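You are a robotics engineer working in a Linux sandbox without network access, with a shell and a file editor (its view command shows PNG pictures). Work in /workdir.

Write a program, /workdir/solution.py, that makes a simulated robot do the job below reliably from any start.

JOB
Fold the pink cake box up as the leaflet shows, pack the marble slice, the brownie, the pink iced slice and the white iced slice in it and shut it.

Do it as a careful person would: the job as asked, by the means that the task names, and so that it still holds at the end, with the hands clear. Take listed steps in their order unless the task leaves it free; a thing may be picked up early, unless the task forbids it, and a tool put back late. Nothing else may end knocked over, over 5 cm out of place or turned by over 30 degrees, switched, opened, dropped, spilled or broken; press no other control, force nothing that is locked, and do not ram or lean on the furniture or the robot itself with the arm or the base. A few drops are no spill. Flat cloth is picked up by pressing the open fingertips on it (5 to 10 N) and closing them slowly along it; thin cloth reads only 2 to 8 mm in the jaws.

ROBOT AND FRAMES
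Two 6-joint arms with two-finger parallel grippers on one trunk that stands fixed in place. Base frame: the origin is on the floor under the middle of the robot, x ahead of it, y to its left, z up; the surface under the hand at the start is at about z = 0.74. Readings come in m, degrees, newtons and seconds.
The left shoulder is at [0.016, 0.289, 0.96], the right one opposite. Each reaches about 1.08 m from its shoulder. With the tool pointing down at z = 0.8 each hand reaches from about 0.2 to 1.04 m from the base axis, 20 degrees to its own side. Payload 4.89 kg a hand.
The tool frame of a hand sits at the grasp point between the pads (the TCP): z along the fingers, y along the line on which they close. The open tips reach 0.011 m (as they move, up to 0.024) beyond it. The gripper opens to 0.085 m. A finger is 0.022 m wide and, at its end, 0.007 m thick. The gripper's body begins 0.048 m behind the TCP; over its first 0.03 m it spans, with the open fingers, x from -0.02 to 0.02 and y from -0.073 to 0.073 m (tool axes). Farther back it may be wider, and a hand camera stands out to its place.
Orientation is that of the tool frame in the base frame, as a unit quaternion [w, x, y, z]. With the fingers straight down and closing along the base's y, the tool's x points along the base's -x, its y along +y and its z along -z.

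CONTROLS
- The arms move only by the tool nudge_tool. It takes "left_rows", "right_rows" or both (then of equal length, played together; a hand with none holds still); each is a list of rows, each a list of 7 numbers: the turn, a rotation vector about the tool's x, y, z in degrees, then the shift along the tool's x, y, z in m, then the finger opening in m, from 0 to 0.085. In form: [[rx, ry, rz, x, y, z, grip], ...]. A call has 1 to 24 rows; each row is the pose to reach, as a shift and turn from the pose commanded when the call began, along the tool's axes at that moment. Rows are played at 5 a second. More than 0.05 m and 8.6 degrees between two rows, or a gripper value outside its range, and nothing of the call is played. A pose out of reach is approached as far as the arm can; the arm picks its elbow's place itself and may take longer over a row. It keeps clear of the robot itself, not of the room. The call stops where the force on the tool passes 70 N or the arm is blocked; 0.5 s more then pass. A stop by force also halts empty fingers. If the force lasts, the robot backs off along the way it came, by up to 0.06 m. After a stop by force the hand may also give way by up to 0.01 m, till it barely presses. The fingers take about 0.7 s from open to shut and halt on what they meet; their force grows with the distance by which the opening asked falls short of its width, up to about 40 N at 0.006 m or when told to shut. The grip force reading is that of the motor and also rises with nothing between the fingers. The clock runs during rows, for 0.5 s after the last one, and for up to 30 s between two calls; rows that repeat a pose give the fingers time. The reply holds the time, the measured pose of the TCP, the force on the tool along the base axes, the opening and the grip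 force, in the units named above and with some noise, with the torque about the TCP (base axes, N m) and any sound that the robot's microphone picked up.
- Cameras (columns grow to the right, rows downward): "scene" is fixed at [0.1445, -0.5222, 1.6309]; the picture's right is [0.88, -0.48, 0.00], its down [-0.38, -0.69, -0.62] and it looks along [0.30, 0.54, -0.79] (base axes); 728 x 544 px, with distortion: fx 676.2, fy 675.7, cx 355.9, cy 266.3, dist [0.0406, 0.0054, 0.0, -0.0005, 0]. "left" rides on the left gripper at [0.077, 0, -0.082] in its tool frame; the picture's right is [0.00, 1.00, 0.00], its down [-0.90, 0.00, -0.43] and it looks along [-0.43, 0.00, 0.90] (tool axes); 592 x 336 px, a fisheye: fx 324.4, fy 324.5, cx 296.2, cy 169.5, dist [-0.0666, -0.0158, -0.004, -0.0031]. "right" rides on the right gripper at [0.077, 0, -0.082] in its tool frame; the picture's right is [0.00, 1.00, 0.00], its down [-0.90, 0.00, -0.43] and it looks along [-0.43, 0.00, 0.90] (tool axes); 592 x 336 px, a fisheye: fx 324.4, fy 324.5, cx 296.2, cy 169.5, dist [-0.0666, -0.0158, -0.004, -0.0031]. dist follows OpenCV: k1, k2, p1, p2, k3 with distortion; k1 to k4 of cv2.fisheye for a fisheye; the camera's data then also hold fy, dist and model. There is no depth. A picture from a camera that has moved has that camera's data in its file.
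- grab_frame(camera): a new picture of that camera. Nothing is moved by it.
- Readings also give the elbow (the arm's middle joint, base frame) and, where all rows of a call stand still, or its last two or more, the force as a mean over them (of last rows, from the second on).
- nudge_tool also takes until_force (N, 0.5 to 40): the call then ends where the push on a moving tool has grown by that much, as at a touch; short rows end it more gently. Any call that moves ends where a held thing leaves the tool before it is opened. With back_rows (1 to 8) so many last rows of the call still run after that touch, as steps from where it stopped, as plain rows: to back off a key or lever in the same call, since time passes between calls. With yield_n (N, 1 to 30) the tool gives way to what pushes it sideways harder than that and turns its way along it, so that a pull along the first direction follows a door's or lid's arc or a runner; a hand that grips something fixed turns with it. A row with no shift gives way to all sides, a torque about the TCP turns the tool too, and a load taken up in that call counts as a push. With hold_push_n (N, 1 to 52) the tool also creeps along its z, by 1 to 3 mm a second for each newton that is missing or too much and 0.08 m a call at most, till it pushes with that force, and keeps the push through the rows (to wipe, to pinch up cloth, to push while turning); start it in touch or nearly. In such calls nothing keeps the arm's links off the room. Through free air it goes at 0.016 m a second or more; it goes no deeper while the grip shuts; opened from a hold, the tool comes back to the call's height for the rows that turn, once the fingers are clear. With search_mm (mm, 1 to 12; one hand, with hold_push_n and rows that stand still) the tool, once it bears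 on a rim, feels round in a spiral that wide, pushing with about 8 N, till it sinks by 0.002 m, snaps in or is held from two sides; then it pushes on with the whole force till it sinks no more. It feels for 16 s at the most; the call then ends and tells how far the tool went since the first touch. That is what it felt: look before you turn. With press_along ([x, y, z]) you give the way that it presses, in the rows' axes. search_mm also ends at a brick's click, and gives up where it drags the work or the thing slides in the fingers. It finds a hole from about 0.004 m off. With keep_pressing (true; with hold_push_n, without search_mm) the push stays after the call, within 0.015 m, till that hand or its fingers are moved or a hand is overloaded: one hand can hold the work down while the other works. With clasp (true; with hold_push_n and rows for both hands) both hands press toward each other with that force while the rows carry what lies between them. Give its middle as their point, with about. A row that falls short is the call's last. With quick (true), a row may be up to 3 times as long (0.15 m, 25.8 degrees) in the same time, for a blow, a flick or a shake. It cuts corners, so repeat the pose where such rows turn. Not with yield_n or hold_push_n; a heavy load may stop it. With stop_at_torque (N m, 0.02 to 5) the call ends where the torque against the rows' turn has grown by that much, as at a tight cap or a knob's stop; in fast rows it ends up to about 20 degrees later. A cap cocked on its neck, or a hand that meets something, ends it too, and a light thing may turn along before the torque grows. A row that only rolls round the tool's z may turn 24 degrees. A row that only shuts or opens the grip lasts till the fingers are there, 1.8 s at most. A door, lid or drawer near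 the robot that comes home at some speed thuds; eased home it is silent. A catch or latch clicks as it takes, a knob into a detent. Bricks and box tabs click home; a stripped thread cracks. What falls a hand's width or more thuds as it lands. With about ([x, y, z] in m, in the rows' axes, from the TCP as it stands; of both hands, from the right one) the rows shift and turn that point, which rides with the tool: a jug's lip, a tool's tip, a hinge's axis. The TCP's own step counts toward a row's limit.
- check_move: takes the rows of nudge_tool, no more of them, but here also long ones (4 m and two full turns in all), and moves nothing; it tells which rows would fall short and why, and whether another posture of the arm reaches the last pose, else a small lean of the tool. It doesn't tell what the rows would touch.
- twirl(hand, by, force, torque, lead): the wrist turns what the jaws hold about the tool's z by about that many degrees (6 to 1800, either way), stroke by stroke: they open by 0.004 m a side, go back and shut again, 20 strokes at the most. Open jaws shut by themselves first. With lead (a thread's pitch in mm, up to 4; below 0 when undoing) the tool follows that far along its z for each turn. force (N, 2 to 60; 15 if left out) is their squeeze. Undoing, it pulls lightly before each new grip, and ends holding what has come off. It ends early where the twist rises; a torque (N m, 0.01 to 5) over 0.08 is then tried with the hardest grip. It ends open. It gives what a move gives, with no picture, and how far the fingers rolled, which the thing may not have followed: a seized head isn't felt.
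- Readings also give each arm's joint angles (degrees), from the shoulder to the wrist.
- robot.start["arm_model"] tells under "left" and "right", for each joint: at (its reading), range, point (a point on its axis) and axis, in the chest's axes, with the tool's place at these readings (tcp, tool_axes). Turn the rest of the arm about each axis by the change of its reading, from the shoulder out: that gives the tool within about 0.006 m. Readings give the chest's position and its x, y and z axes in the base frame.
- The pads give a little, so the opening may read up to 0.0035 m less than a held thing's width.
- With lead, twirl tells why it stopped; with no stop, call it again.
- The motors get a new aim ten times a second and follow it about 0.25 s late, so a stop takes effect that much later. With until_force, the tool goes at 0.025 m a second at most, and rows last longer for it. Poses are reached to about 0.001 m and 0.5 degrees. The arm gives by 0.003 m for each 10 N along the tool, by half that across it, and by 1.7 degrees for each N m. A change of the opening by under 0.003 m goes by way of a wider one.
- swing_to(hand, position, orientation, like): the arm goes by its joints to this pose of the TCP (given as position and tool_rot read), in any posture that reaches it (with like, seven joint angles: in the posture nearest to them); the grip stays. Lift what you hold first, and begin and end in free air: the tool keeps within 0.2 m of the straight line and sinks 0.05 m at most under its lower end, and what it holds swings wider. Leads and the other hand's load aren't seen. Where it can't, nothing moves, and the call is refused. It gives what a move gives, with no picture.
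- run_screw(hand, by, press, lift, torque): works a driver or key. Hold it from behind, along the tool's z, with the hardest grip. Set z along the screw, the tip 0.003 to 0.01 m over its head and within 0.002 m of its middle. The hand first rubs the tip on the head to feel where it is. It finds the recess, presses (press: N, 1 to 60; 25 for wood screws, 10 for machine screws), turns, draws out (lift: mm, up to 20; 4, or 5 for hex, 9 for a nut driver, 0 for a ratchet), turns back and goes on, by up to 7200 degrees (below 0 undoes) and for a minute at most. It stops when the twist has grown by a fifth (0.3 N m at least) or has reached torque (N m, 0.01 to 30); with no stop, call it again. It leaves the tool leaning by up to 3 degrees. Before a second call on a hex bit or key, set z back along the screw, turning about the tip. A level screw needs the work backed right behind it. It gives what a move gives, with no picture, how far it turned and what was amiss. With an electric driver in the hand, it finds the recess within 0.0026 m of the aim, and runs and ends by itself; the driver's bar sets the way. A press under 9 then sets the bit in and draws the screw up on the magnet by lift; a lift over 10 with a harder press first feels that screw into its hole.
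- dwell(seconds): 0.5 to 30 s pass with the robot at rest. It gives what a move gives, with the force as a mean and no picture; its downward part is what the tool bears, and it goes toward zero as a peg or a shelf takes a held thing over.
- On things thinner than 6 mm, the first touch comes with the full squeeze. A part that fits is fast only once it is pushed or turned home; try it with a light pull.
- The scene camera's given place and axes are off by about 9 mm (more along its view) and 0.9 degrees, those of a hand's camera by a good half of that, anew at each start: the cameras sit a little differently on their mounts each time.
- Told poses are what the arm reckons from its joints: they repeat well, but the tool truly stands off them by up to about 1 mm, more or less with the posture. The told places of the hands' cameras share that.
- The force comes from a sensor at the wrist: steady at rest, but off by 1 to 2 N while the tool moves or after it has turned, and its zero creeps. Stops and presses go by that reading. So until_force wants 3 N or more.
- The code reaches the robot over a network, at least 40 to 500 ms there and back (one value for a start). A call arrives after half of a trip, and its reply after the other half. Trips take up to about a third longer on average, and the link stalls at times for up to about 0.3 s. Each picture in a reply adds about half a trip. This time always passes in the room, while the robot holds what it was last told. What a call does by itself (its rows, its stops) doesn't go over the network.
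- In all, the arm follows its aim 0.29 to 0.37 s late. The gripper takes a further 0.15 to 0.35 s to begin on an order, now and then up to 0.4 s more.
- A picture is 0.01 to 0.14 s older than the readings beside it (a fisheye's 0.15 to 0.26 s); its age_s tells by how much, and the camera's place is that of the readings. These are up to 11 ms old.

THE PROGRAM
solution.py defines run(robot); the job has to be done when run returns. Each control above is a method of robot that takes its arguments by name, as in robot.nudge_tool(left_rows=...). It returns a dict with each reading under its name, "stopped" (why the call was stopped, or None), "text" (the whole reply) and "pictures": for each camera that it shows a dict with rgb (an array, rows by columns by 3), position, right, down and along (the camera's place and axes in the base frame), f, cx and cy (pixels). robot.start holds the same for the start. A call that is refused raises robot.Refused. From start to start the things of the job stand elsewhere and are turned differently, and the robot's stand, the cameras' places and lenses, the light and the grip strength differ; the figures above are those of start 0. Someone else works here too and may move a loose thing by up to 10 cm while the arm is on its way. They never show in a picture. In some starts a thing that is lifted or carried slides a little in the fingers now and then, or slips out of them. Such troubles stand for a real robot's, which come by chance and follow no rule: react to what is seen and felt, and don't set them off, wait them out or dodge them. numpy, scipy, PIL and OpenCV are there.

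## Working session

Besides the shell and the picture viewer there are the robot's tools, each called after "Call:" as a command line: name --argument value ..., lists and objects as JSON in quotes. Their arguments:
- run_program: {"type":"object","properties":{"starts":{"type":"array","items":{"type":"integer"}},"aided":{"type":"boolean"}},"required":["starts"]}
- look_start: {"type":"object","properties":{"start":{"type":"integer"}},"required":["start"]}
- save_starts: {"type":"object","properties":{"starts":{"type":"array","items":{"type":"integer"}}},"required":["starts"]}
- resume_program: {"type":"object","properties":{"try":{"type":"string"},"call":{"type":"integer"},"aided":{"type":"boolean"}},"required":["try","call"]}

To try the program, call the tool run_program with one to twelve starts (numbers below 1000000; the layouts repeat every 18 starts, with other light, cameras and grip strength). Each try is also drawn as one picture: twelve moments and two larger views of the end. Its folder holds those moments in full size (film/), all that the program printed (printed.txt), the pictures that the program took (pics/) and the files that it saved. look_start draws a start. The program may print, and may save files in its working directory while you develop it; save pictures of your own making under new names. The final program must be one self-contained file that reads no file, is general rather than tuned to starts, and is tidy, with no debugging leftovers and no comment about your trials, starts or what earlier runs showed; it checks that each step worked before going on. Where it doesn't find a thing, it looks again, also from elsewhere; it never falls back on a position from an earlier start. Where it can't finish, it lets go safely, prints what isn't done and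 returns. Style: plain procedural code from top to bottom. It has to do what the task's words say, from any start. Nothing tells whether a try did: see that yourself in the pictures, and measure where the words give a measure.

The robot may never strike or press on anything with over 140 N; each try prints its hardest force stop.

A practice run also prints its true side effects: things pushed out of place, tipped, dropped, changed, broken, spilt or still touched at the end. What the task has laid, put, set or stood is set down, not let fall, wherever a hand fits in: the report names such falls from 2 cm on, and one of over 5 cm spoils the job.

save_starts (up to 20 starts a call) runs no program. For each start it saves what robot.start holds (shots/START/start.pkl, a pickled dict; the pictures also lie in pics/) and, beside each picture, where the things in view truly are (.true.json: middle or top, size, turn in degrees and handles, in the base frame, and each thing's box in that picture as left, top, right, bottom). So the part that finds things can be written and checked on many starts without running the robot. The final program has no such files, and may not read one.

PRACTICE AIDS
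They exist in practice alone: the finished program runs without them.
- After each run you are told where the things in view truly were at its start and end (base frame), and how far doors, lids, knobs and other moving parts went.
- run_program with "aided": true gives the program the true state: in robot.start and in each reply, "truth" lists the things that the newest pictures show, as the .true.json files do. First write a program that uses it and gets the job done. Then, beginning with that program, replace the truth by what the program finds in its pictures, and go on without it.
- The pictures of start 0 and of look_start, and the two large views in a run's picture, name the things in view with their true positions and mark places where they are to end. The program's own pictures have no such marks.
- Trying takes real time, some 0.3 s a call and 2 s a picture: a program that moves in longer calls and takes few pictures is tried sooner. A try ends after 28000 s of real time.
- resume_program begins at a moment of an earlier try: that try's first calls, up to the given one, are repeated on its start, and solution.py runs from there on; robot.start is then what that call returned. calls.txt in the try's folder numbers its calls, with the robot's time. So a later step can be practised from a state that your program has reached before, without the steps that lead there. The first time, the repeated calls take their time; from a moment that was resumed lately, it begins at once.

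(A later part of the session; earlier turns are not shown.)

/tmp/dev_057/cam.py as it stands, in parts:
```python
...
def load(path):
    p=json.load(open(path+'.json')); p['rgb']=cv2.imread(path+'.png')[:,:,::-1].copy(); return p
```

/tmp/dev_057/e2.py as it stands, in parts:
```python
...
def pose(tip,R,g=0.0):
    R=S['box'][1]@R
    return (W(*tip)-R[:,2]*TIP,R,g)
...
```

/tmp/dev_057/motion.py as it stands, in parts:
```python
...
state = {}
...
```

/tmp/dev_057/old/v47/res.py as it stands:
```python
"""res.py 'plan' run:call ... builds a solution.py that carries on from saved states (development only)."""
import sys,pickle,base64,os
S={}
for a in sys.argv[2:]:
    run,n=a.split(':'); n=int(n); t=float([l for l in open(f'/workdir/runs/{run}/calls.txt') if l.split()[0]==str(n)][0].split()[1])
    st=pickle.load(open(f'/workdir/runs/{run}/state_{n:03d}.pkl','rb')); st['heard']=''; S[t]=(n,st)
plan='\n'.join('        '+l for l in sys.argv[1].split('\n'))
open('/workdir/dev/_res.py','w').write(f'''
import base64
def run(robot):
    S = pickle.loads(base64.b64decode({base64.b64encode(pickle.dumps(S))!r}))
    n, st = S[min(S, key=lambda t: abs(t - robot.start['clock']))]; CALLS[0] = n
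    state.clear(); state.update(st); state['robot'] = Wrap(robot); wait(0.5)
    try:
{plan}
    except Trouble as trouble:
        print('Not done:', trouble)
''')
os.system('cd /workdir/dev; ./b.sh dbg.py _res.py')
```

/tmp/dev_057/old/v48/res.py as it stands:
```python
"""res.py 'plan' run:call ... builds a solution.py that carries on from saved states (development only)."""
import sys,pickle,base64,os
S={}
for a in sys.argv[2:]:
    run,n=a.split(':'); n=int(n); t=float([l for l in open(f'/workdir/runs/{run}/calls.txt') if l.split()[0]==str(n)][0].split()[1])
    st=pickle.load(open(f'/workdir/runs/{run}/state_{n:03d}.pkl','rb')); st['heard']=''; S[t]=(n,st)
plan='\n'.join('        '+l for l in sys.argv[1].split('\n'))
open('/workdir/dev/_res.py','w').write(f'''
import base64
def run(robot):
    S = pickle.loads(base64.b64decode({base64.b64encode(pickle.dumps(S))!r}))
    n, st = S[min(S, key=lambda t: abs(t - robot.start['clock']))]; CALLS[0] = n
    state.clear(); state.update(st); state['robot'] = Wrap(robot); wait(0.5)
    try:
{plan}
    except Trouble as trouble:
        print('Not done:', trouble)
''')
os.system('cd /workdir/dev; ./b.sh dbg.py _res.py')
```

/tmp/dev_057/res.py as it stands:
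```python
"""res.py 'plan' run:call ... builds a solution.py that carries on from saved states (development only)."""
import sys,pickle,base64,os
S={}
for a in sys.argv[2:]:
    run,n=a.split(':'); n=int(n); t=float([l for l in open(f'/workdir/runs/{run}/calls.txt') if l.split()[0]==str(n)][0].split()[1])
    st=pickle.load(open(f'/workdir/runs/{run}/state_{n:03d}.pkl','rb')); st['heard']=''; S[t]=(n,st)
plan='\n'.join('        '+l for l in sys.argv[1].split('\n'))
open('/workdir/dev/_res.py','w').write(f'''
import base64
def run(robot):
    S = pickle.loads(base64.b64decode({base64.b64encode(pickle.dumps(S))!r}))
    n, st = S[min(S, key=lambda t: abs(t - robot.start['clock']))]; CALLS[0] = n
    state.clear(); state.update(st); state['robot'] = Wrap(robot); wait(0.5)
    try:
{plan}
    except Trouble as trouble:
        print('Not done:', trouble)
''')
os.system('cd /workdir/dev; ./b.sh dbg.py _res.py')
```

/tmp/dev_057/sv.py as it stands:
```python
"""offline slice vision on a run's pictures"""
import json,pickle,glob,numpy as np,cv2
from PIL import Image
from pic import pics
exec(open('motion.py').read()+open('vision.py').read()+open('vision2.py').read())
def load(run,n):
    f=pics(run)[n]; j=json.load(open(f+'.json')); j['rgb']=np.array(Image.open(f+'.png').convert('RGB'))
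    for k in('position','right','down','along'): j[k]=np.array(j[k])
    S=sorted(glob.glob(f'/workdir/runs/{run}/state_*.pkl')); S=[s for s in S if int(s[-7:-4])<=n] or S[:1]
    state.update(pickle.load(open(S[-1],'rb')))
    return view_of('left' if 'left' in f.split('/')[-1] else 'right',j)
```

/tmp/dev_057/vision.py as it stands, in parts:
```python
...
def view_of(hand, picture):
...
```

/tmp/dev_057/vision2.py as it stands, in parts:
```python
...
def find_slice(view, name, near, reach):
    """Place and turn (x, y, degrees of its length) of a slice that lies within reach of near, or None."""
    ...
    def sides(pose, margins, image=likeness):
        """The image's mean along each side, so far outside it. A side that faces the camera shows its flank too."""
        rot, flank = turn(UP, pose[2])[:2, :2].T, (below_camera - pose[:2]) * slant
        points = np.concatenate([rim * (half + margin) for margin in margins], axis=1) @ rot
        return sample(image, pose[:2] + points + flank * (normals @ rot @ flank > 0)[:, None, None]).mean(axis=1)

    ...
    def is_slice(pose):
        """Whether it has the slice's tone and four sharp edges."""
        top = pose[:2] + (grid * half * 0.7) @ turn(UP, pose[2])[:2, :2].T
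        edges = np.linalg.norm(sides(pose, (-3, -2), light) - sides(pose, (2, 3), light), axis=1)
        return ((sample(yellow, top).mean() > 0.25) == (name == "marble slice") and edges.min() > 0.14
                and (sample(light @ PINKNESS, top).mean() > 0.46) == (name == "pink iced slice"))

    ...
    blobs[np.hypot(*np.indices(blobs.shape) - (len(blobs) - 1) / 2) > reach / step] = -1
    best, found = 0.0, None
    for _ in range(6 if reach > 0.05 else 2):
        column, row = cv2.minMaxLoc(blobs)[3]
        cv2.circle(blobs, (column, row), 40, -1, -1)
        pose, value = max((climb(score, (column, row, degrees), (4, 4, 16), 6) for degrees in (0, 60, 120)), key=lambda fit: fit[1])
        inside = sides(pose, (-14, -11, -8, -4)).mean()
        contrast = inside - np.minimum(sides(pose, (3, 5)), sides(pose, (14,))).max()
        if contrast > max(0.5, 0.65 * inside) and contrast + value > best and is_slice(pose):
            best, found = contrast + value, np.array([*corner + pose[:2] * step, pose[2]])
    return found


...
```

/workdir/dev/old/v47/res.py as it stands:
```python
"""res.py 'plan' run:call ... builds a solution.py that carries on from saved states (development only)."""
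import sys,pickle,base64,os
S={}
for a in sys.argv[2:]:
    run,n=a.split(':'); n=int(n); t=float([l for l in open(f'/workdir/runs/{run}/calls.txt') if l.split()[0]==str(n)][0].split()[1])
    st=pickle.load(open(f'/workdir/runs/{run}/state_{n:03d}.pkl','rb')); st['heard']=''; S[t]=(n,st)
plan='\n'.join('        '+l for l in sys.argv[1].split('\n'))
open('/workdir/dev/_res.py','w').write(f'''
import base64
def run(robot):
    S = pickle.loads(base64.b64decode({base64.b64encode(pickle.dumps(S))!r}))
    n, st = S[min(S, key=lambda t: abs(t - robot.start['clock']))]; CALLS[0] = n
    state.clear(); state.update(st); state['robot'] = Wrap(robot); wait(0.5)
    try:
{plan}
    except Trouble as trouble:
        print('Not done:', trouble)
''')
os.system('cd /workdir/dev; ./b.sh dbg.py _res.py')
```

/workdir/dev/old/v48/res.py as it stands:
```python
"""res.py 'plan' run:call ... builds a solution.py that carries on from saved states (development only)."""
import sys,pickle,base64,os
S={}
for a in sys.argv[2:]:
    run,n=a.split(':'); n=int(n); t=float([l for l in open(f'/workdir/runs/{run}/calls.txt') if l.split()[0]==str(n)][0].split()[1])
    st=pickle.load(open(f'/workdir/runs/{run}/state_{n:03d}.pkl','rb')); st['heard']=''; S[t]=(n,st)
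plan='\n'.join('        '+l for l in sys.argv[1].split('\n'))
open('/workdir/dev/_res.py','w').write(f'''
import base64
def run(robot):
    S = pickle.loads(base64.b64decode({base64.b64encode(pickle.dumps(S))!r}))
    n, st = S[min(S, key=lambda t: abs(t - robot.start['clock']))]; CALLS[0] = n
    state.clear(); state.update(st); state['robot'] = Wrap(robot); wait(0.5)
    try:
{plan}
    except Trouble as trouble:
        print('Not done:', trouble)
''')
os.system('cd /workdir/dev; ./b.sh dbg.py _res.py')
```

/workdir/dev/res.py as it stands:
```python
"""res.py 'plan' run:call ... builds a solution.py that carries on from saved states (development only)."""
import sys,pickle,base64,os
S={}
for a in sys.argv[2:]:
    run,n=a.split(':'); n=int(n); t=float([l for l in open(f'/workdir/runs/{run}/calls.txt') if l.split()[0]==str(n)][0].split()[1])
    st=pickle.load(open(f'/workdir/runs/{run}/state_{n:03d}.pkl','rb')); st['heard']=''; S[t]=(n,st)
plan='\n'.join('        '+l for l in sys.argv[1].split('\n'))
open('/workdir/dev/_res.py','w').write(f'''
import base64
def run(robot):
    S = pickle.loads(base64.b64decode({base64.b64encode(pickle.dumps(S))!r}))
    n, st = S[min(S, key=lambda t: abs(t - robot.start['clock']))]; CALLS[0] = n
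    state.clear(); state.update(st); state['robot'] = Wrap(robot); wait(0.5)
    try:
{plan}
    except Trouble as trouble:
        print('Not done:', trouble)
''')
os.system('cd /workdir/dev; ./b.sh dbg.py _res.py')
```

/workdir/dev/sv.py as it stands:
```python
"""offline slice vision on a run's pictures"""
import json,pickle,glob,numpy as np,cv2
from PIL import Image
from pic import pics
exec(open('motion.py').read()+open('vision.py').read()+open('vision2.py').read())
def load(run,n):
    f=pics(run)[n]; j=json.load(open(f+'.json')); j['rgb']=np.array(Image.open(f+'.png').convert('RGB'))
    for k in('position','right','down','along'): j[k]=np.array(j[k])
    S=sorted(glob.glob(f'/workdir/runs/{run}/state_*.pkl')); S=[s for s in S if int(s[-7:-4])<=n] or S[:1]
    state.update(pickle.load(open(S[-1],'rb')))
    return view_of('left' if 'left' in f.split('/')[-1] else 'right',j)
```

```bash
cd /workdir/dev; grep -E 'slide_blank' ../runs/059_start29/log.txt | grep -E 'L\[[^]]*,[0-2]\.[0-9]\]' | cut -c1-200 | sed -E 's/ (fw|wt|iw|ls|rs|lfe|rfe|lbe|rbe|lw|rw|lid|flap|bw)=-?[0-9]+//g; s/ g0.0//g' | awk 'NR%2==0' | head -24
```

```text
37 slide_blank t44 L[183.1,111.0,1.3] Fl[-6,-4,11] R[8.2,-50.2,1.2] Fr[-6,0,14] | box=[-6,-2,1]/-1/t0
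44 slide_blank t52 L[184.2,110.7,1.5] Fl[-4,-4,14] R[8.1,-50.0,1.4] Fr[-7,-2,14] | box=[-3,0,1]/0/t0
49 slide_blank t61 L[187.9,114.9,1.3] Fl[3,8,13] R[11.8,-48.3,1.5] Fr[1,2,15] | box=[9,7,1]/0/t0
58 slide_blank t74 L[184.1,110.6,1.3] Fl[-4,-4,13] R[7.5,-50.5,1.3] Fr[-7,1,13] | box=[-5,-2,1]/-1/t0
65 slide_blank t82 L[184.1,111.0,1.3] Fl[-6,-2,15] R[8.3,-49.5,1.3] Fr[-8,0,14] | box=[-2,-1,1]/-1/t0
70 slide_blank t90 L[187.6,114.3,1.5] Fl[2,9,14] R[12.4,-48.3,1.5] Fr[2,3,16] | box=[10,6,1]/0/t0
79 slide_blank t102 L[184.5,110.8,1.3] Fl[-7,-3,14] R[8.1,-50.0,1.4] Fr[-8,1,14] | box=[-4,-1,1]/-1/t0
84 slide_blank t111 L[187.5,114.8,1.4] Fl[4,8,12] R[12.0,-48.6,1.3] Fr[1,3,16] | box=[9,6,1]/0/t0
91 slide_blank t119 L[188.0,114.0,1.4] Fl[4,6,12] R[11.9,-48.4,1.4] Fr[1,4,13] | box=[3,1,1]/0/t0
100 slide_blank t132 L[184.6,110.5,1.5] Fl[-5,-4,13] R[7.9,-50.1,1.6] Fr[-7,1,12] | box=[-4,-1,1]/-1/t0
105 slide_blank t140 L[188.0,114.3,1.5] Fl[3,8,14] R[11.7,-49.1,1.5] Fr[2,2,14] | box=[7,5,1]/0/t0
112 slide_blank t148 L[187.7,113.8,1.5] Fl[3,8,12] R[12.2,-47.7,1.6] Fr[0,4,13] | box=[3,1,1]/0/t0
121 slide_blank t161 L[184.5,111.1,1.3] Fl[-6,-4,14] R[8.6,-50.4,1.3] Fr[-6,0,15] | box=[-4,-2,1]/-1/t0
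126 slide_blank t169 L[187.9,113.9,1.5] Fl[2,8,14] R[11.7,-48.9,1.4] Fr[1,2,14] | box=[7,4,1]/0/t0
133 slide_blank t177 L[188.2,114.3,1.5] Fl[3,8,12] R[11.5,-48.0,1.5] Fr[0,4,13] | box=[3,1,1]/-1/t0
142 slide_blank t190 L[183.9,110.7,1.4] Fl[-6,-4,14] R[8.8,-49.8,1.4] Fr[-6,-1,13] | box=[-5,-2,1]/-1/t0
149 slide_blank t198 L[184.4,110.9,1.3] Fl[-5,-4,14] R[8.6,-49.6,1.3] Fr[-7,0,14] | box=[-1,0,1]/0/t0
154 slide_blank t207 L[186.9,113.5,1.4] Fl[2,6,12] R[11.2,-48.9,1.7] Fr[0,5,10] | box=[10,6,1]/0/t0
```

```bash
cd /workdir/dev; python3 res.py 'for k in range(16):
    name = SLICES[(k + 1) % 4]
    place = hover_over(name)
    state["slices"][name] = place
    if pick_slice(place):
        here = raised(state["aim"]["right"], 0.083)
        go("right", here, shifted(here, np.array([0, -0.1, 0])), here, step=0.015)
        if holds_slice():
            set_down(grasping(place, 0.005, SLICE_GRIP))
        go("right", raised(state["aim"]["right"], 0.09))
    wait(0.5); picture("right")' 057_start31:40 056_start30:49
```

```text
(no output)
```

Call:
resume_program --try "057_start31" --call 40 --aided true

```text
start 31: the program ran to its end; ended at 383 s after 192 calls; force stops 0; side effects: none; picture: runs/060_start31/film.png
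truly, at the start (base frame, m): pink cake box middle [0.45, 0.186, 0.741], turned -93.0 degrees; marble slice middle [0.475, -0.18, 0.755], turned -12.0 degrees; pink cake box inside top [0.451, 0.185, 0.742], turned -93.0 degrees; brownie middle [0.558, -0.197, 0.755], turned -12.0 degrees; pink iced slice middle [0.578, -0.099, 0.755], turned -12.0 degrees; white iced slice middle [0.496, -0.082, 0.755], turned -12.0 degrees; pink cake box lid flap middle [0.71, 0.172, 0.741], turned to -0.0 degrees (shut 90.0, open 0.0); pink cake box lid middle [0.628, 0.176, 0.741], turned to -0.0 degrees (shut 90.0, open 0.0); pink cake box left lid wing middle [0.637, 0.288, 0.741], turned to 0.0 degrees (shut 90.0, open 0.0); pink cake box back wall middle [0.541, 0.181, 0.741], turned to -0.0 degrees (shut 90.0, open 0.0); pink cake box right lid wing middle [0.625, 0.064, 0.741], turned to 0.0 degrees (shut 90.0, open 0.0); pink cake box left back ear middle [0.546, 0.302, 0.741], turned to 0.0 degrees (shut 90.0, open 0.0); cake finger tray middle [0.527, -0.14, 0.745], turned -12.0 degrees; pink cake box right back ear middle [0.533, 0.059, 0.741], turned to 0.0 degrees (shut 90.0, open 0.0); box leaflet middle [0.961, 0.283, 0.873], turned -89.0 degrees; pink cake box left side middle [0.457, 0.307, 0.741], turned to -0.0 degrees (shut 90.0, open 0.0)
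truly, at the end (base frame, m): pink cake box middle [0.525, 0.189, 0.741], turned -91.0 degrees; marble slice middle [0.478, -0.177, 0.755], turned -11.0 degrees; pink cake box inside top [0.526, 0.189, 0.742], turned -91.0 degrees; brownie middle [0.557, -0.198, 0.755], turned -12.0 degrees; pink iced slice middle [0.583, -0.128, 0.755], turned -9.0 degrees; white iced slice middle [0.497, -0.08, 0.755], turned -14.0 degrees; cake finger tray middle [0.527, -0.14, 0.745], turned -12.0 degrees; pink cake box left back ear middle [0.617, 0.309, 0.741], turned to 0.2 degrees (shut 90.0, open 0.0); pink cake box left side middle [0.527, 0.312, 0.741], turned to 0.2 degrees (shut 90.0, open 0.0); pink cake box right side middle [0.522, 0.067, 0.741], turned to 0.1 degrees (shut 90.0, open 0.0); pink cake box right front ear middle [0.431, 0.07, 0.741], turned to -0.0 degrees (shut 90.0, open 0.0); pink cake box back wall middle [0.616, 0.188, 0.741], turned to 0.0 degrees (shut 90.0, open 0.0); pink cake box left lid wing middle [0.708, 0.298, 0.741], turned to -0.0 degrees (shut 90.0, open 0.0); pink cake box right back ear middle [0.612, 0.066, 0.741], turned to 0.2 degrees (shut 90.0, open 0.0); pink cake box left front ear middle [0.436, 0.313, 0.741], turned to -0.0 degrees (shut 90.0, open 0.0); pink cake box lid middle [0.703, 0.186, 0.741], turned to -0.0 degrees (shut 90.0, open 0.0)
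truly, parts that move: pink cake box lid flap turns from 90 (shut) to 0 (open) degrees: -0 at the start, -0 to 0.2 on the way, 0.2 at the end; pink cake box lid turns from 90 (shut) to 0 (open) degrees: -0 at the start, -0 to -0 on the way, -0 at the end; pink cake box left lid wing turns from 90 (shut) to 0 (open) degrees: 0 at the start, 0 to 0 on the way, -0 at the end; pink cake box back wall turns from 90 (shut) to 0 (open) degrees: -0 at the start, -0 to -0 on the way, 0 at the end; pink cake box right lid wing turns from 90 (shut) to 0 (open) degrees: 0 at the start, 0 to 0.2 on the way, 0.2 at the end; pink cake box left back ear turns from 90 (shut) to 0 (open) degrees: 0 at the start, 0 to 0.2 on the way, 0.2 at the end; pink cake box right back ear turns from 90 (shut) to 0 (open) degrees: 0 at the start, 0 to 0.2 on the way, 0.2 at the end; pink cake box left side turns from 90 (shut) to 0 (open) degrees: -0 at the start, -0 to 0.2 on the way, 0.2 at the end
```

Call:
resume_program --try "056_start30" --call 49 --aided true

```text
start 30: the program ran to its end; ended at 365 s after 195 calls; force stops 0; side effects: bx brownie was dropped, not set down; brownie was let fall 6 cm into its place; picture: runs/061_start30/film.png
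truly, at the start (base frame, m): pink cake box middle [0.431, 0.223, 0.741], turned -107.0 degrees; marble slice middle [0.477, -0.259, 0.755], turned 88.0 degrees; pink cake box inside top [0.432, 0.223, 0.742], turned -107.0 degrees; brownie middle [0.479, -0.175, 0.755], turned 88.0 degrees; pink iced slice middle [0.379, -0.172, 0.755], turned 88.0 degrees; white iced slice middle [0.377, -0.256, 0.755], turned 88.0 degrees; pink cake box lid flap middle [0.681, 0.149, 0.741], turned to -0.0 degrees (shut 90.0, open 0.0); pink cake box lid middle [0.601, 0.173, 0.741], turned to 0.0 degrees (shut 90.0, open 0.0); pink cake box right lid wing middle [0.573, 0.064, 0.741], turned to 0.0 degrees (shut 90.0, open 0.0); pink cake box back wall middle [0.518, 0.198, 0.741], turned to -0.0 degrees (shut 90.0, open 0.0); pink cake box left lid wing middle [0.637, 0.279, 0.741], turned to 0.0 degrees (shut 90.0, open 0.0); box leaflet middle [0.9, 0.174, 0.873], turned -92.0 degrees; pink cake box right back ear middle [0.483, 0.081, 0.741], turned to 0.0 degrees (shut 90.0, open 0.0); pink cake box left back ear middle [0.552, 0.314, 0.741], turned to 0.0 degrees (shut 90.0, open 0.0); pink cake box right side middle [0.396, 0.106, 0.741], turned to -0.0 degrees (shut 90.0, open 0.0); churn bridge middle [0.581, -0.715, 0.793], turned -90.0 degrees
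truly, at the end (base frame, m): pink cake box middle [0.461, 0.149, 0.741], turned -93.0 degrees; marble slice middle [0.48, -0.259, 0.755], turned 87.0 degrees; pink cake box inside top [0.462, 0.149, 0.742], turned -93.0 degrees; brownie middle [0.48, -0.201, 0.755], turned 90.0 degrees; pink iced slice middle [0.368, -0.199, 0.755], turned 80.0 degrees; white iced slice middle [0.379, -0.257, 0.755], turned 89.0 degrees; cake finger tray middle [0.428, -0.215, 0.745], turned 88.0 degrees; pink cake box left back ear middle [0.557, 0.266, 0.741], turned to 0.1 degrees (shut 90.0, open 0.0); pink cake box left side middle [0.468, 0.271, 0.741], turned to 0.1 degrees (shut 90.0, open 0.0); pink cake box back wall middle [0.552, 0.144, 0.741], turned to -0.0 degrees (shut 90.0, open 0.0); pink cake box left lid wing middle [0.648, 0.252, 0.741], turned to -0.0 degrees (shut 90.0, open 0.0); pink cake box left front ear middle [0.376, 0.276, 0.741], turned to 0.0 degrees (shut 90.0, open 0.0); pink cake box right front ear middle [0.363, 0.032, 0.741], turned to -0.0 degrees (shut 90.0, open 0.0); pink cake box lid middle [0.639, 0.14, 0.741], turned to 0.0 degrees (shut 90.0, open 0.0); pink cake box right side middle [0.455, 0.027, 0.741], turned to 0.1 degrees (shut 90.0, open 0.0); pink cake box front wall middle [0.371, 0.154, 0.741], turned to 0.0 degrees (shut 90.0, open 0.0)
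truly, parts that move: pink cake box lid flap turns from 90 (shut) to 0 (open) degrees: -0 at the start, -0 to 0.1 on the way, 0.1 at the end; pink cake box lid turns from 90 (shut) to 0 (open) degrees: 0 at the start, 0 to 0 on the way, 0 at the end; pink cake box right lid wing turns from 90 (shut) to 0 (open) degrees: 0 at the start, 0 to 0.2 on the way, 0.2 at the end; pink cake box back wall turns from 90 (shut) to 0 (open) degrees: -0 at the start, -0 to -0 on the way, -0 at the end; pink cake box left lid wing turns from 90 (shut) to 0 (open) degrees: 0 at the start, 0 to 0 on the way, -0 at the end; pink cake box right back ear turns from 90 (shut) to 0 (open) degrees: 0 at the start, 0 to 0.1 on the way, 0.1 at the end; pink cake box left back ear turns from 90 (shut) to 0 (open) degrees: 0 at the start, 0 to 0.1 on the way, 0.1 at the end; pink cake box right side turns from 90 (shut) to 0 (open) degrees: -0 at the start, -0 to 0.1 on the way, 0.1 at the end
Not done: the white iced slice was not found
```

```bash
cd /workdir/dev; for r in 060_start31 061_start30; do echo == $r; grep -vE 'MATCH|SAVED' ../runs/$r/log.txt | grep -B2 -A3 -E 'left the tool|heard|None|STOP\(row [0-9]+ : the force.*g80' | cut -c1-190 | head -70; done
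```

```text
== 060_start31
   SLICE pink iced slice 0.04 [0.583,-0.128,81.0] err [0.1,0.6,1.0]
62 pick_slice t95 R[63.7,-317.4,40.3] g80.3 |
63 pick_slice t96 STOP(row 4 : the force on the tool changed by as much a) R[63.5,-317.3,26.8] g80.3 | brownie=[39,-387,15]/79/t0 ms=[-43,-371,15]/79/t0
64 pick_slice t98 R[63.1,-317.3,57.9] g80.3 | brownie=[39,-388,15]/79/t0
65  t99 |
66  pic right |
--
   SLICE brownie 0.04 [0.558,-0.198,76.0] err [-0.5,0.5,-2.0]
104 pick_slice t166 R[38.5,-387.5,39.8] g80.3 |
105 pick_slice t167 STOP(row 5 : the force on the tool changed by as much a) R[39.4,-387.0,26.8] g80.3 | pis=[63,-319,15]/82/t0
106 pick_slice t169 R[38.7,-387.2,57.9] g80.3 | pis=[63,-318,15]/82/t0
107  t170 |
108  pic right |
--
   SLICE pink iced slice 0.04 [0.583,-0.128,81.0] err [-0.0,0.6,0.0]
112 pick_slice t176 R[62.5,-317.8,39.9] g80.3 |
113 pick_slice t178 STOP(row 4 : the force on the tool changed by as much a) R[62.4,-317.8,27.0] g80.3 | brownie=[39,-387,15]/79/t0
114 pick_slice t179 R[62.9,-317.7,58.2] g80.3 |
115  t180 |
116  pic right |
--
   SLICE brownie 0.04 [0.558,-0.196,80.0] err [-0.5,0.5,2.0]
148 pick_slice t240 R[38.1,-386.1,39.9] g80.3 |
149 pick_slice t242 STOP(row 5 : the force on the tool changed by as much a) R[38.3,-385.8,26.7] g80.7 | pis=[63,-319,15]/82/t0
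150 pick_slice t244 R[38.7,-386.3,58.5] g80.3 | pis=[63,-318,15]/82/t0
151  t245 |
152  pic right |
--
   SLICE pink iced slice 0.04 [0.583,-0.128,82.0] err [-0.1,1.2,1.0]
156 pick_slice t251 R[62.9,-317.4,40.1] g80.3 |
157 pick_slice t252 STOP(row 4 : the force on the tool changed by as much a) R[62.9,-317.3,27.1] g80.3 | brownie=[39,-388,15]/79/t0 pis=[63,-317,15]/82/t0
158 pick_slice t254 R[63.0,-317.4,58.0] g80.3 | pis=[63,-318,15]/82/t0
159  t255 |
160  pic right |
--
   SLICE brownie 0.04 [0.557,-0.197,76.5] err [-0.6,0.6,-1.5]
192 pick_slice t314 R[38.3,-387.3,40.0] g80.3 |
193 pick_slice t316 STOP(row 4 : the force on the tool changed by as much a) R[38.8,-387.0,26.9] g80.3 | pis=[63,-318,15]/82/t0
194 pick_slice t318 R[38.8,-387.2,57.6] g80.3 | pis=[63,-317,15]/82/t0
195  t319 |
196  pic right |
--
   SLICE pink iced slice 0.04 [0.583,-0.128,81.0] err [-0.1,0.4,0.0]
200 pick_slice t325 R[62.3,-316.8,40.1] g80.3 |
201 pick_slice t326 STOP(row 4 : the force on the tool changed by as much a) R[63.0,-316.4,26.8] g80.3 | brownie=[39,-387,15]/79/t0
202 pick_slice t328 R[62.4,-316.6,58.8] g80.3 | brownie=[38,-388,15]/79/t0
203  t329 |
204  pic right |
== 061_start30
83 hover_over t120 |
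84 hover_over pic right |
   SLICE white iced slice 0.04 None err 
85 hover_over/sightings t122 Fl[1,-3,1] R[-14.5,-382.9,219.9] g85.1 |
86 hover_over/sightings t123 Fl[2,-3,1] |
87 hover_over/sightings pic right |
--
89 hover_over t126 |
90 hover_over pic right |
   SLICE white iced slice 0.04 None err 
91 hover_over/sightings t130 Fl[2,-3,1] R[1.6,-20.2,220.2] g85.1 |
92 hover_over/sightings t131 |
93 hover_over/sightings pic right |
   SLICE white iced slice 0.14 None err 
94 hover_over/sightings t133 R[-6.4,-201.6,219.8] g85.1 |
95 hover_over/sightings t134 Fl[2,-3,1] |
96 hover_over/sightings pic right |
   SLICE white iced slice 0.14 None err 
97 hover_over/sightings t137 R[-7.9,-502.4,220.1] g85.1 |
98 hover_over/sightings t138 |
99 hover_over/sightings pic right |
--
157 hover_over t242 Fl[2,-3,1] |
158 hover_over pic right |
   SLICE white iced slice 0.04 None err 
159 hover_over/sightings t244 R[-13.7,-382.5,219.6] g85.1 |
160 hover_over/sightings t245 Fl[2,-3,1] |
161 hover_over/sightings pic right |
--
195 pick_slice t305 Fl[1,-3,1] R[35.4,-323.1,12.1] g59.9/7N HELD[1,0,14] | brownie=[36,-324,17]/3/t0
196 pick_slice t306 R[35.6,-323.2,58.7] g59.9/7N HELD[1,-1,13] | brownie=[37,-324,64]/3/t0
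197  t308 STOP(row 9 : the held thing left the tool; the commande) Fl[2,-3,1] R[39.3,-390.7,82.5] g57.3 | brownie=[36,-350,15]/3/t0
198  t311 R[35.2,-322.3,83.1] g57.3 |
199  t312 R[35.2,-322.6,91.0] g57.3 |
200  t313 |
--
206 pick_slice t320 Fl[2,-3,2] R[-77.8,-350.6,11.3] g79.9 |
207 pick_slice t322 R[-77.8,-350.8,12.3] g60.3/6N HELD[3,0,15] | pis=[-78,-354,16]/-5/t0
208 pick_slice t324 STOP(row 4 : the held thing left the tool; the commande) Fl[2,-3,1] R[-78.2,-350.7,58.1] g57.3 | pis=[-76,-354,15]/-7/t0
209 pick_slice t325 Fl[1,-3,1] R[-78.2,-350.7,58.1] g57.3 |
210  t326 Fl[2,-3,1] |
211  pic right |
--
213 hover_over t329 Fl[2,-3,1] |
214 hover_over pic right |
   SLICE white iced slice 0.04 None err 
215 hover_over/sightings t332 Fl[2,-3,1] R[-14.4,-382.5,220.0] g85.1 |
216 hover_over/sightings t333 Fl[2,-3,1] |
217 hover_over/sightings pic right |
--
219 hover_over t336 Fl[2,-3,2] |
220 hover_over pic right |
   SLICE white iced slice 0.04 None err 
221 hover_over/sightings t339 Fl[2,-3,0] R[0.5,-20.2,220.0] g85.1 |
222 hover_over/sightings t340 Fl[3,-2,1] |
223 hover_over/sightings pic right |
   SLICE white iced slice 0.14 None err 
224 hover_over/sightings t343 Fl[2,-3,1] R[-7.0,-201.6,220.1] g85.1 |
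225 hover_over/sightings t344 Fl[2,-3,1] |
226 hover_over/sightings pic right |
   SLICE white iced slice 0.14 None err 
227 hover_over/sightings t347 Fl[2,-3,1] R[-8.9,-502.3,219.8] g85.1 |
228 hover_over/sightings t348 Fl[2,-3,1] |
229 hover_over/sightings pic right |
--
231 hover_over t351 Fl[2,-3,2] |
232 hover_over pic right |
   SLICE white iced slice 0.04 None err 
233 hover_over/sightings t354 R[105.2,-376.5,219.8] g85.1 |
234 hover_over/sightings t355 |
```

```bash
cd /workdir/dev; ls ../runs/061_start30/pics | grep png | tr '\n' ' ' | cut -c1-900; echo; grep -n "SLICE white" ../runs/061_start30/log.txt | cut -c1-120; cat st2.py
```

```text
059_right.png 064_right.png 078_right.png 082_right.png 086_right.png 100_right.png 104_right.png 107_right.png 111_right.png 114_right.png 118_right.png 121_right.png 125_right.png 138_right.png 142_right.png 155_right.png 158_right.png 171_right.png 174_right.png 187_right.png 190_right.png 193_right.png 197_right.png 209_right.png 212_right.png 225_right.png 228_right.png 238_right.png 241_right.png 248_right.png 252_right.png 255_right.png 258_right.png 261_right.png 264_right.png 268_right.png 271_right.png 274_right.png 277_right.png 280_right.png 284_right.png 

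39:   SLICE white iced slice 0.04 None err 
43:   SLICE white iced slice 0.14 [0.376,-0.254,177.5] err [-0.7,1.7,-0.5]
47:   SLICE white iced slice 0.04 None err 
51:   SLICE white iced slice 0.14 None err 
55:   SLICE white iced slice 0.14 None err 
59:   SLICE white iced slice 0.14 [0.376,-0.254,0.0] err [-0.7,2.5,2.0]
63:   SLICE white iced slice 0.04 [0.377,-0.254,180.0] err [0.3,2.5,2.0]
123:   SLICE white iced slice 0.04 None err 
127:   SLICE white iced slice 0.14 [0.378,-0.255,0.0] err [-0.2,1.5,1.0]
131:   SLICE white iced slice 0.04 [0.379,-0.253,-1.0] err [0.7,2.6,0.0]
185:   SLICE white iced slice 0.04 None err 
189:   SLICE white iced slice 0.14 [0.379,-0.255,0.0] err [0.3,2.0,1.0]
193:   SLICE white iced slice 0.04 None err 
197:   SLICE white iced slice 0.14 None err 
201:   SLICE white iced slice 0.14 None err 
205:   SLICE white iced slice 0.14 [0.379,-0.255,0.0] err [-0.2,1.6,1.0]
209:   SLICE white iced slice 0.04 None err 
213:   SLICE white iced slice 0.14 None err 
217:   SLICE white iced slice 0.14 None err 
221:   SLICE white iced slice 0.14 [0.379,-0.256,0.0] err [0.3,1.5,1.0]
225:   SLICE white iced slice 0.04 None err 
import sys,re
from sv import *
from multiprocessing import Pool
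def job(run):
    L=open(f'/workdir/runs/{run}/log.txt').read().split('\n'); P={}; out=[]; items=[]; n=0
    for l in L:
        if re.search(r' pic right',l): n=int(l.split()[0])
        m=re.match(r'   SLICE (.*) (0\.\d+) (None|\[[^]]*\]) err ?(\[.*\])?',l)
        if m:
            name,reach=m[1],float(m[2])
            if m[3]!='None' and m[4]: P[name]=np.array(eval(m[3])[:2])-np.array(eval(m[4])[:2])/1000
            items.append((n,name,reach,{k:p.copy() for k,p in P.items()}))
    first=[it for it in items if it[0]==items[0][0]][-1][3]; done=set(); errs=[]
    for n,name,reach,P in items:
        P={**first,**P}; v=load(run,n)
        if name in P:
            r=find_slice(v,name,P[name]+0.002,min(reach,0.14))
            if r is None or np.hypot(*(r[:2]-P[name]))>(0.004 if reach<0.05 else 0.009): out.append(f'MISS {n} {name[:5]} {reach} {None if r is None else ((r[:2]-P[name])*1000).round(1)}')
        if n in done: continue
        done.add(n)
        for nm in SLICES:
            for c in (np.mean(list(first.values()),0),state['box'][:2]):
                r=find_slice(v,nm,c,0.14)
                if r is not None and nm in P and np.hypot(*(r[:2]-P[nm]))>0.015: out.append(f'FALSE {n} {nm[:5]} {(in_box(np.r_[r[:2],0])[:2]*1000).round()}')
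    return run,len(items),out
for r in Pool(2).map(job,sys.argv[1:]): print(*r)
```

```bash
cd /workdir/dev; cat sv.py; cat pic.py | head -30; python3 - <<'P'
import cv2,numpy as np
ims=[cv2.imread(f'/workdir/runs/061_start30/pics/{n}_right.png') for n in ('100','104','107','121')]
cv2.imwrite('/tmp/a.png',np.vstack([np.hstack(ims[:2]),np.hstack(ims[2:])]))
P
```

```text
"""offline slice vision on a run's pictures"""
import json,pickle,glob,numpy as np,cv2
from PIL import Image
from pic import pics
exec(open('motion.py').read()+open('vision.py').read()+open('vision2.py').read())
def load(run,n):
    f=pics(run)[n]; j=json.load(open(f+'.json')); j['rgb']=np.array(Image.open(f+'.png').convert('RGB'))
    for k in('position','right','down','along'): j[k]=np.array(j[k])
    S=sorted(glob.glob(f'/workdir/runs/{run}/state_*.pkl')); S=[s for s in S if int(s[-7:-4])<=n] or S[:1]
    state.update(pickle.load(open(S[-1],'rb')))
    return view_of('left' if 'left' in f.split('/')[-1] else 'right',j)
import glob,re
def pics(run):
    """call number in log.txt -> picture path without extension"""
    F=sorted(glob.glob(f'/workdir/runs/{run}/pics/*.png')); F=[f for f in F if not f.split('/')[-1].startswith('000')]
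    L=[int(l.split()[0]) for l in open(f'/workdir/runs/{run}/log.txt') if re.search(r' pic (left|right)',l)]
    assert len(F)>=len(L),(len(F),len(L))
    return {n:f[:-4] for n,f in zip(L,F)}
```

View /tmp/a.png

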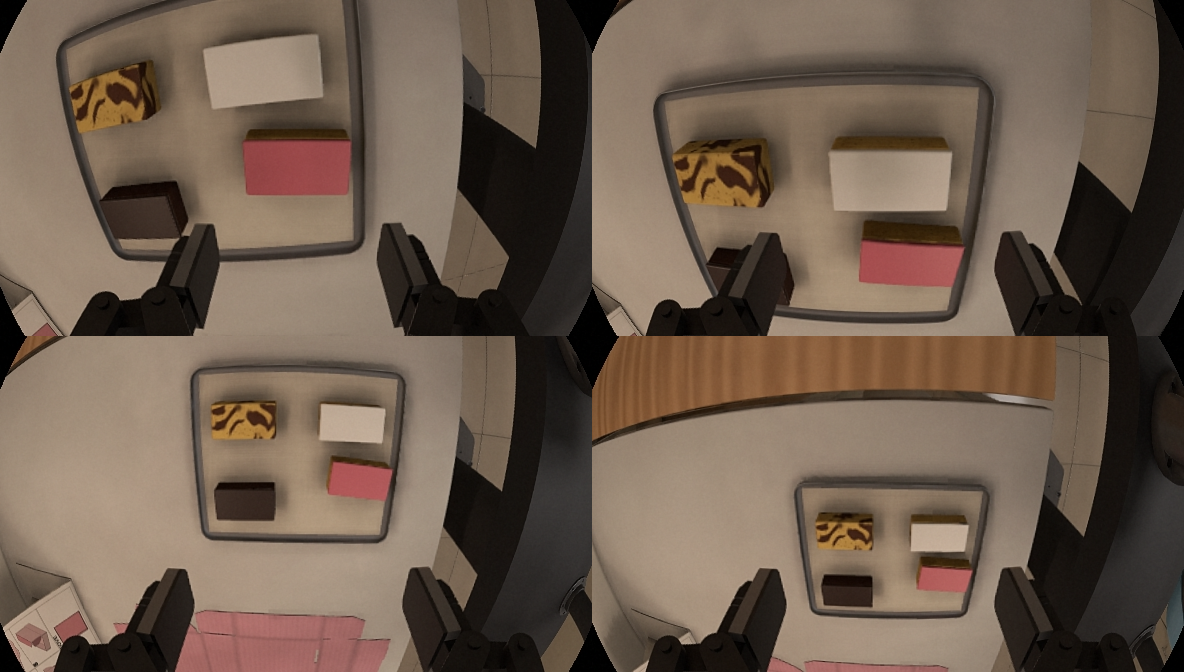

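```bash
cd /workdir/dev; cat > /tmp/d1.py <<'P'
import sys; sys.path.insert(0,'/workdir/dev')
import json,pickle,glob,numpy as np,cv2
from PIL import Image
src=open('vision2.py').read().replace("        if contrast > max(0.5","        print('   cand',pose.round(1),'val %.2f inside %.2f contrast %.2f'%(value,inside,contrast),is_slice(pose),sides(pose,(3,5)).round(2),sides(pose,(14,)).round(2)); OUT.append((light,likeness))\n        if contrast > max(0.5")
OUT=[]
exec(open('motion.py').read()+open('vision.py').read()+src)
state.update(pickle.load(open('/workdir/runs/056_start30/state_049.pkl','rb')))
T=[]
for n in ('104','111','125'):
    f=f'/workdir/runs/061_start30/pics/{n}_right'; j=json.load(open(f+'.json')); j['rgb']=np.array(Image.open(f+'.png').convert('RGB'))
    for k in('position','right','down','along'): j[k]=np.array(j[k])
    print(n,find_slice(view_of('right',j),'white iced slice',np.array([0.377,-0.255]),0.04))
    l,k=OUT[-1]; T.append(np.vstack([np.exp(l)[...,::-1],np.dstack([k*255]*3)]))
cv2.imwrite('/tmp/a.png',cv2.resize(np.hstack(T),None,fx=1.6,fy=1.6))
P
python3 /tmp/d1.py
```

```text
   cand [100.  101.4  -1. ] val 0.76 inside 1.00 contrast 0.56 True [0.   0.16 0.   0.44] [0.   0.19 0.   0.56]
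   cand [141.  115.4  31.5] val 0.41 inside 0.96 contrast 0.36 True [0.02 0.34 0.81 0.43] [0.   0.1  0.6  0.38]
104 None
   cand [100. 101.   0.] val 0.79 inside 1.00 contrast 0.64 True [0.   0.17 0.   0.36] [0.   0.17 0.   0.51]
   cand [160.2 126.6   0. ] val 0.38 inside 0.94 contrast 0.55 False [0.28 0.15 0.46 0.59] [0.19 0.08 0.38 0.  ]
111 None
   cand [100.  101.1  -1. ] val 0.82 inside 1.00 contrast 0.75 True [0.   0.13 0.   0.25] [0.   0.17 0.   0.43]
   cand [156.1 128.5   8.5] val 0.33 inside 0.86 contrast 0.46 False [0.22 0.15 0.4  0.56] [0.15 0.09 0.46 0.08]
125 [ 0.377    -0.253875 -1.      ][ WARN:0@0.798] global loadsave.cpp:1063 imwrite_ Unsupported depth image for selected encoder is fallbacked to CV_8U.
```

View /tmp/a.png

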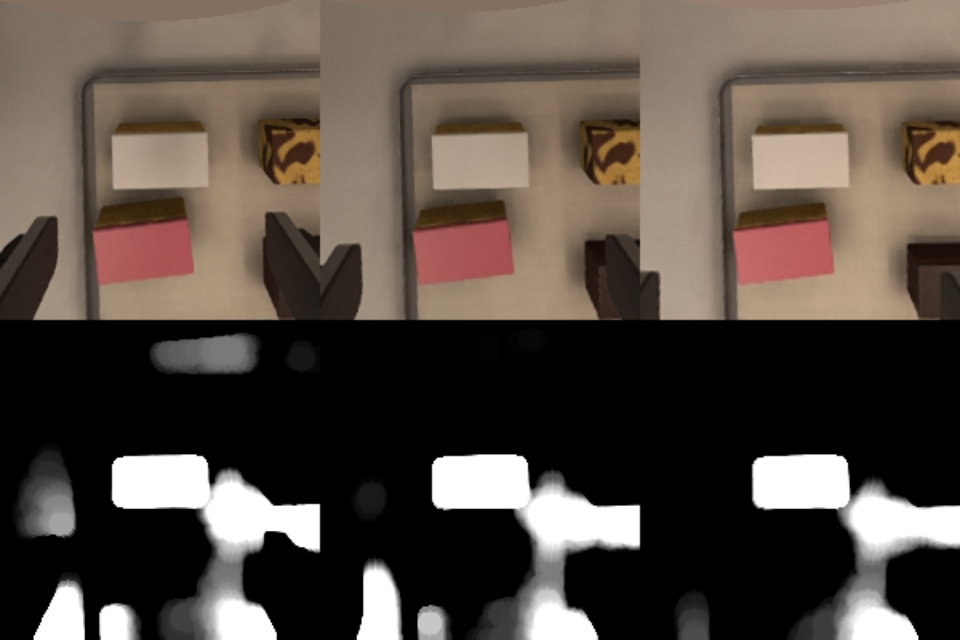

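```bash
cd /workdir/dev; python3 - <<'P'
import json,glob,cv2,numpy as np
for s in (0,5,11):
    for t in json.load(open(f'/workdir/shots/{s}/pics/000_scene.true.json'))['things']:
        if 'slice' in t['name'] or 'brownie' in t['name'] or 'tray' in t['name']: print(s,t)
ims=[cv2.resize(cv2.imread(f'/workdir/shots/{s}/pics/000_scene.png'),(300,224),interpolation=cv2.INTER_AREA) for s in list(range(18))+[1001,1002]]
cv2.imwrite('/tmp/a.png',np.vstack([np.hstack(ims[k:k+5]) for k in range(0,20,5)]))
P
```

```text
0 {'name': 'marble slice', 'centre': [0.393, -0.274, 0.755], 'size': [0.034, 0.06, 0.023], 'yaw': -45.0, 'tilt': 0, 'foot_top_z': [0.744, 0.767], 'box': [407, 458, 444, 514]}
0 {'name': 'brownie', 'centre': [0.453, -0.333, 0.755], 'size': [0.034, 0.06, 0.023], 'yaw': -45.0, 'tilt': 0, 'foot_top_z': [0.744, 0.767], 'box': [474, 474, 509, 515]}
0 {'name': 'pink iced slice', 'centre': [0.523, -0.262, 0.755], 'size': [0.034, 0.06, 0.023], 'yaw': -45.0, 'tilt': 0, 'foot_top_z': [0.744, 0.767], 'box': [484, 406, 517, 459]}
0 {'name': 'white iced slice', 'centre': [0.463, -0.203, 0.755], 'size': [0.034, 0.06, 0.023], 'yaw': -45.0, 'tilt': 0, 'foot_top_z': [0.744, 0.767], 'box': [423, 391, 457, 442]}
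0 {'name': 'cake finger tray', 'centre': [0.458, -0.268, 0.745], 'size': [0.19, 0.21, 0.011], 'yaw': -45.0, 'tilt': 0, 'foot_top_z': [0.74, 0.751], 'box': [377, 377, 541, 517]}
5 {'name': 'marble slice', 'centre': [0.363, -0.08, 0.755], 'size': [0.034, 0.06, 0.023], 'yaw': -110.0, 'tilt': 0, 'foot_top_z': [0.744, 0.767], 'box': [437, 235, 475, 266]}
5 {'name': 'brownie', 'centre': [0.334, -0.159, 0.755], 'size': [0.034, 0.06, 0.023], 'yaw': -110.0, 'tilt': 0, 'foot_top_z': [0.744, 0.767], 'box': [466, 216, 504, 247]}
5 {'name': 'pink iced slice', 'centre': [0.428, -0.194, 0.755], 'size': [0.034, 0.06, 0.023], 'yaw': -110.0, 'tilt': 0, 'foot_top_z': [0.744, 0.767], 'box': [427, 195, 461, 223]}
5 {'name': 'white iced slice', 'centre': [0.457, -0.115, 0.755], 'size': [0.034, 0.06, 0.023], 'yaw': -110.0, 'tilt': 0, 'foot_top_z': [0.744, 0.767], 'box': [397, 212, 433, 242]}
5 {'name': 'cake finger tray', 'centre': [0.396, -0.137, 0.745], 'size': [0.19, 0.21, 0.011], 'yaw': -110.0, 'tilt': 0, 'foot_top_z': [0.74, 0.751], 'box': [377, 192, 522, 282]}
11 {'name': 'marble slice', 'centre': [0.345, -0.174, 0.755], 'size': [0.034, 0.06, 0.023], 'yaw': -33.0, 'tilt': 0, 'foot_top_z': [0.744, 0.767], 'box': [459, 265, 495, 292]}
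11 {'name': 'brownie', 'centre': [0.416, -0.219, 0.755], 'size': [0.034, 0.06, 0.023], 'yaw': -33.0, 'tilt': 0, 'foot_top_z': [0.744, 0.767], 'box': [429, 248, 462, 273]}
11 {'name': 'pink iced slice', 'centre': [0.469, -0.134, 0.755], 'size': [0.034, 0.06, 0.023], 'yaw': -33.0, 'tilt': 0, 'foot_top_z': [0.744, 0.767], 'box': [389, 263, 424, 290]}
11 {'name': 'white iced slice', 'centre': [0.399, -0.089, 0.755], 'size': [0.034, 0.06, 0.023], 'yaw': -33.0, 'tilt': 0, 'foot_top_z': [0.744, 0.767], 'box': [419, 282, 456, 311]}
```

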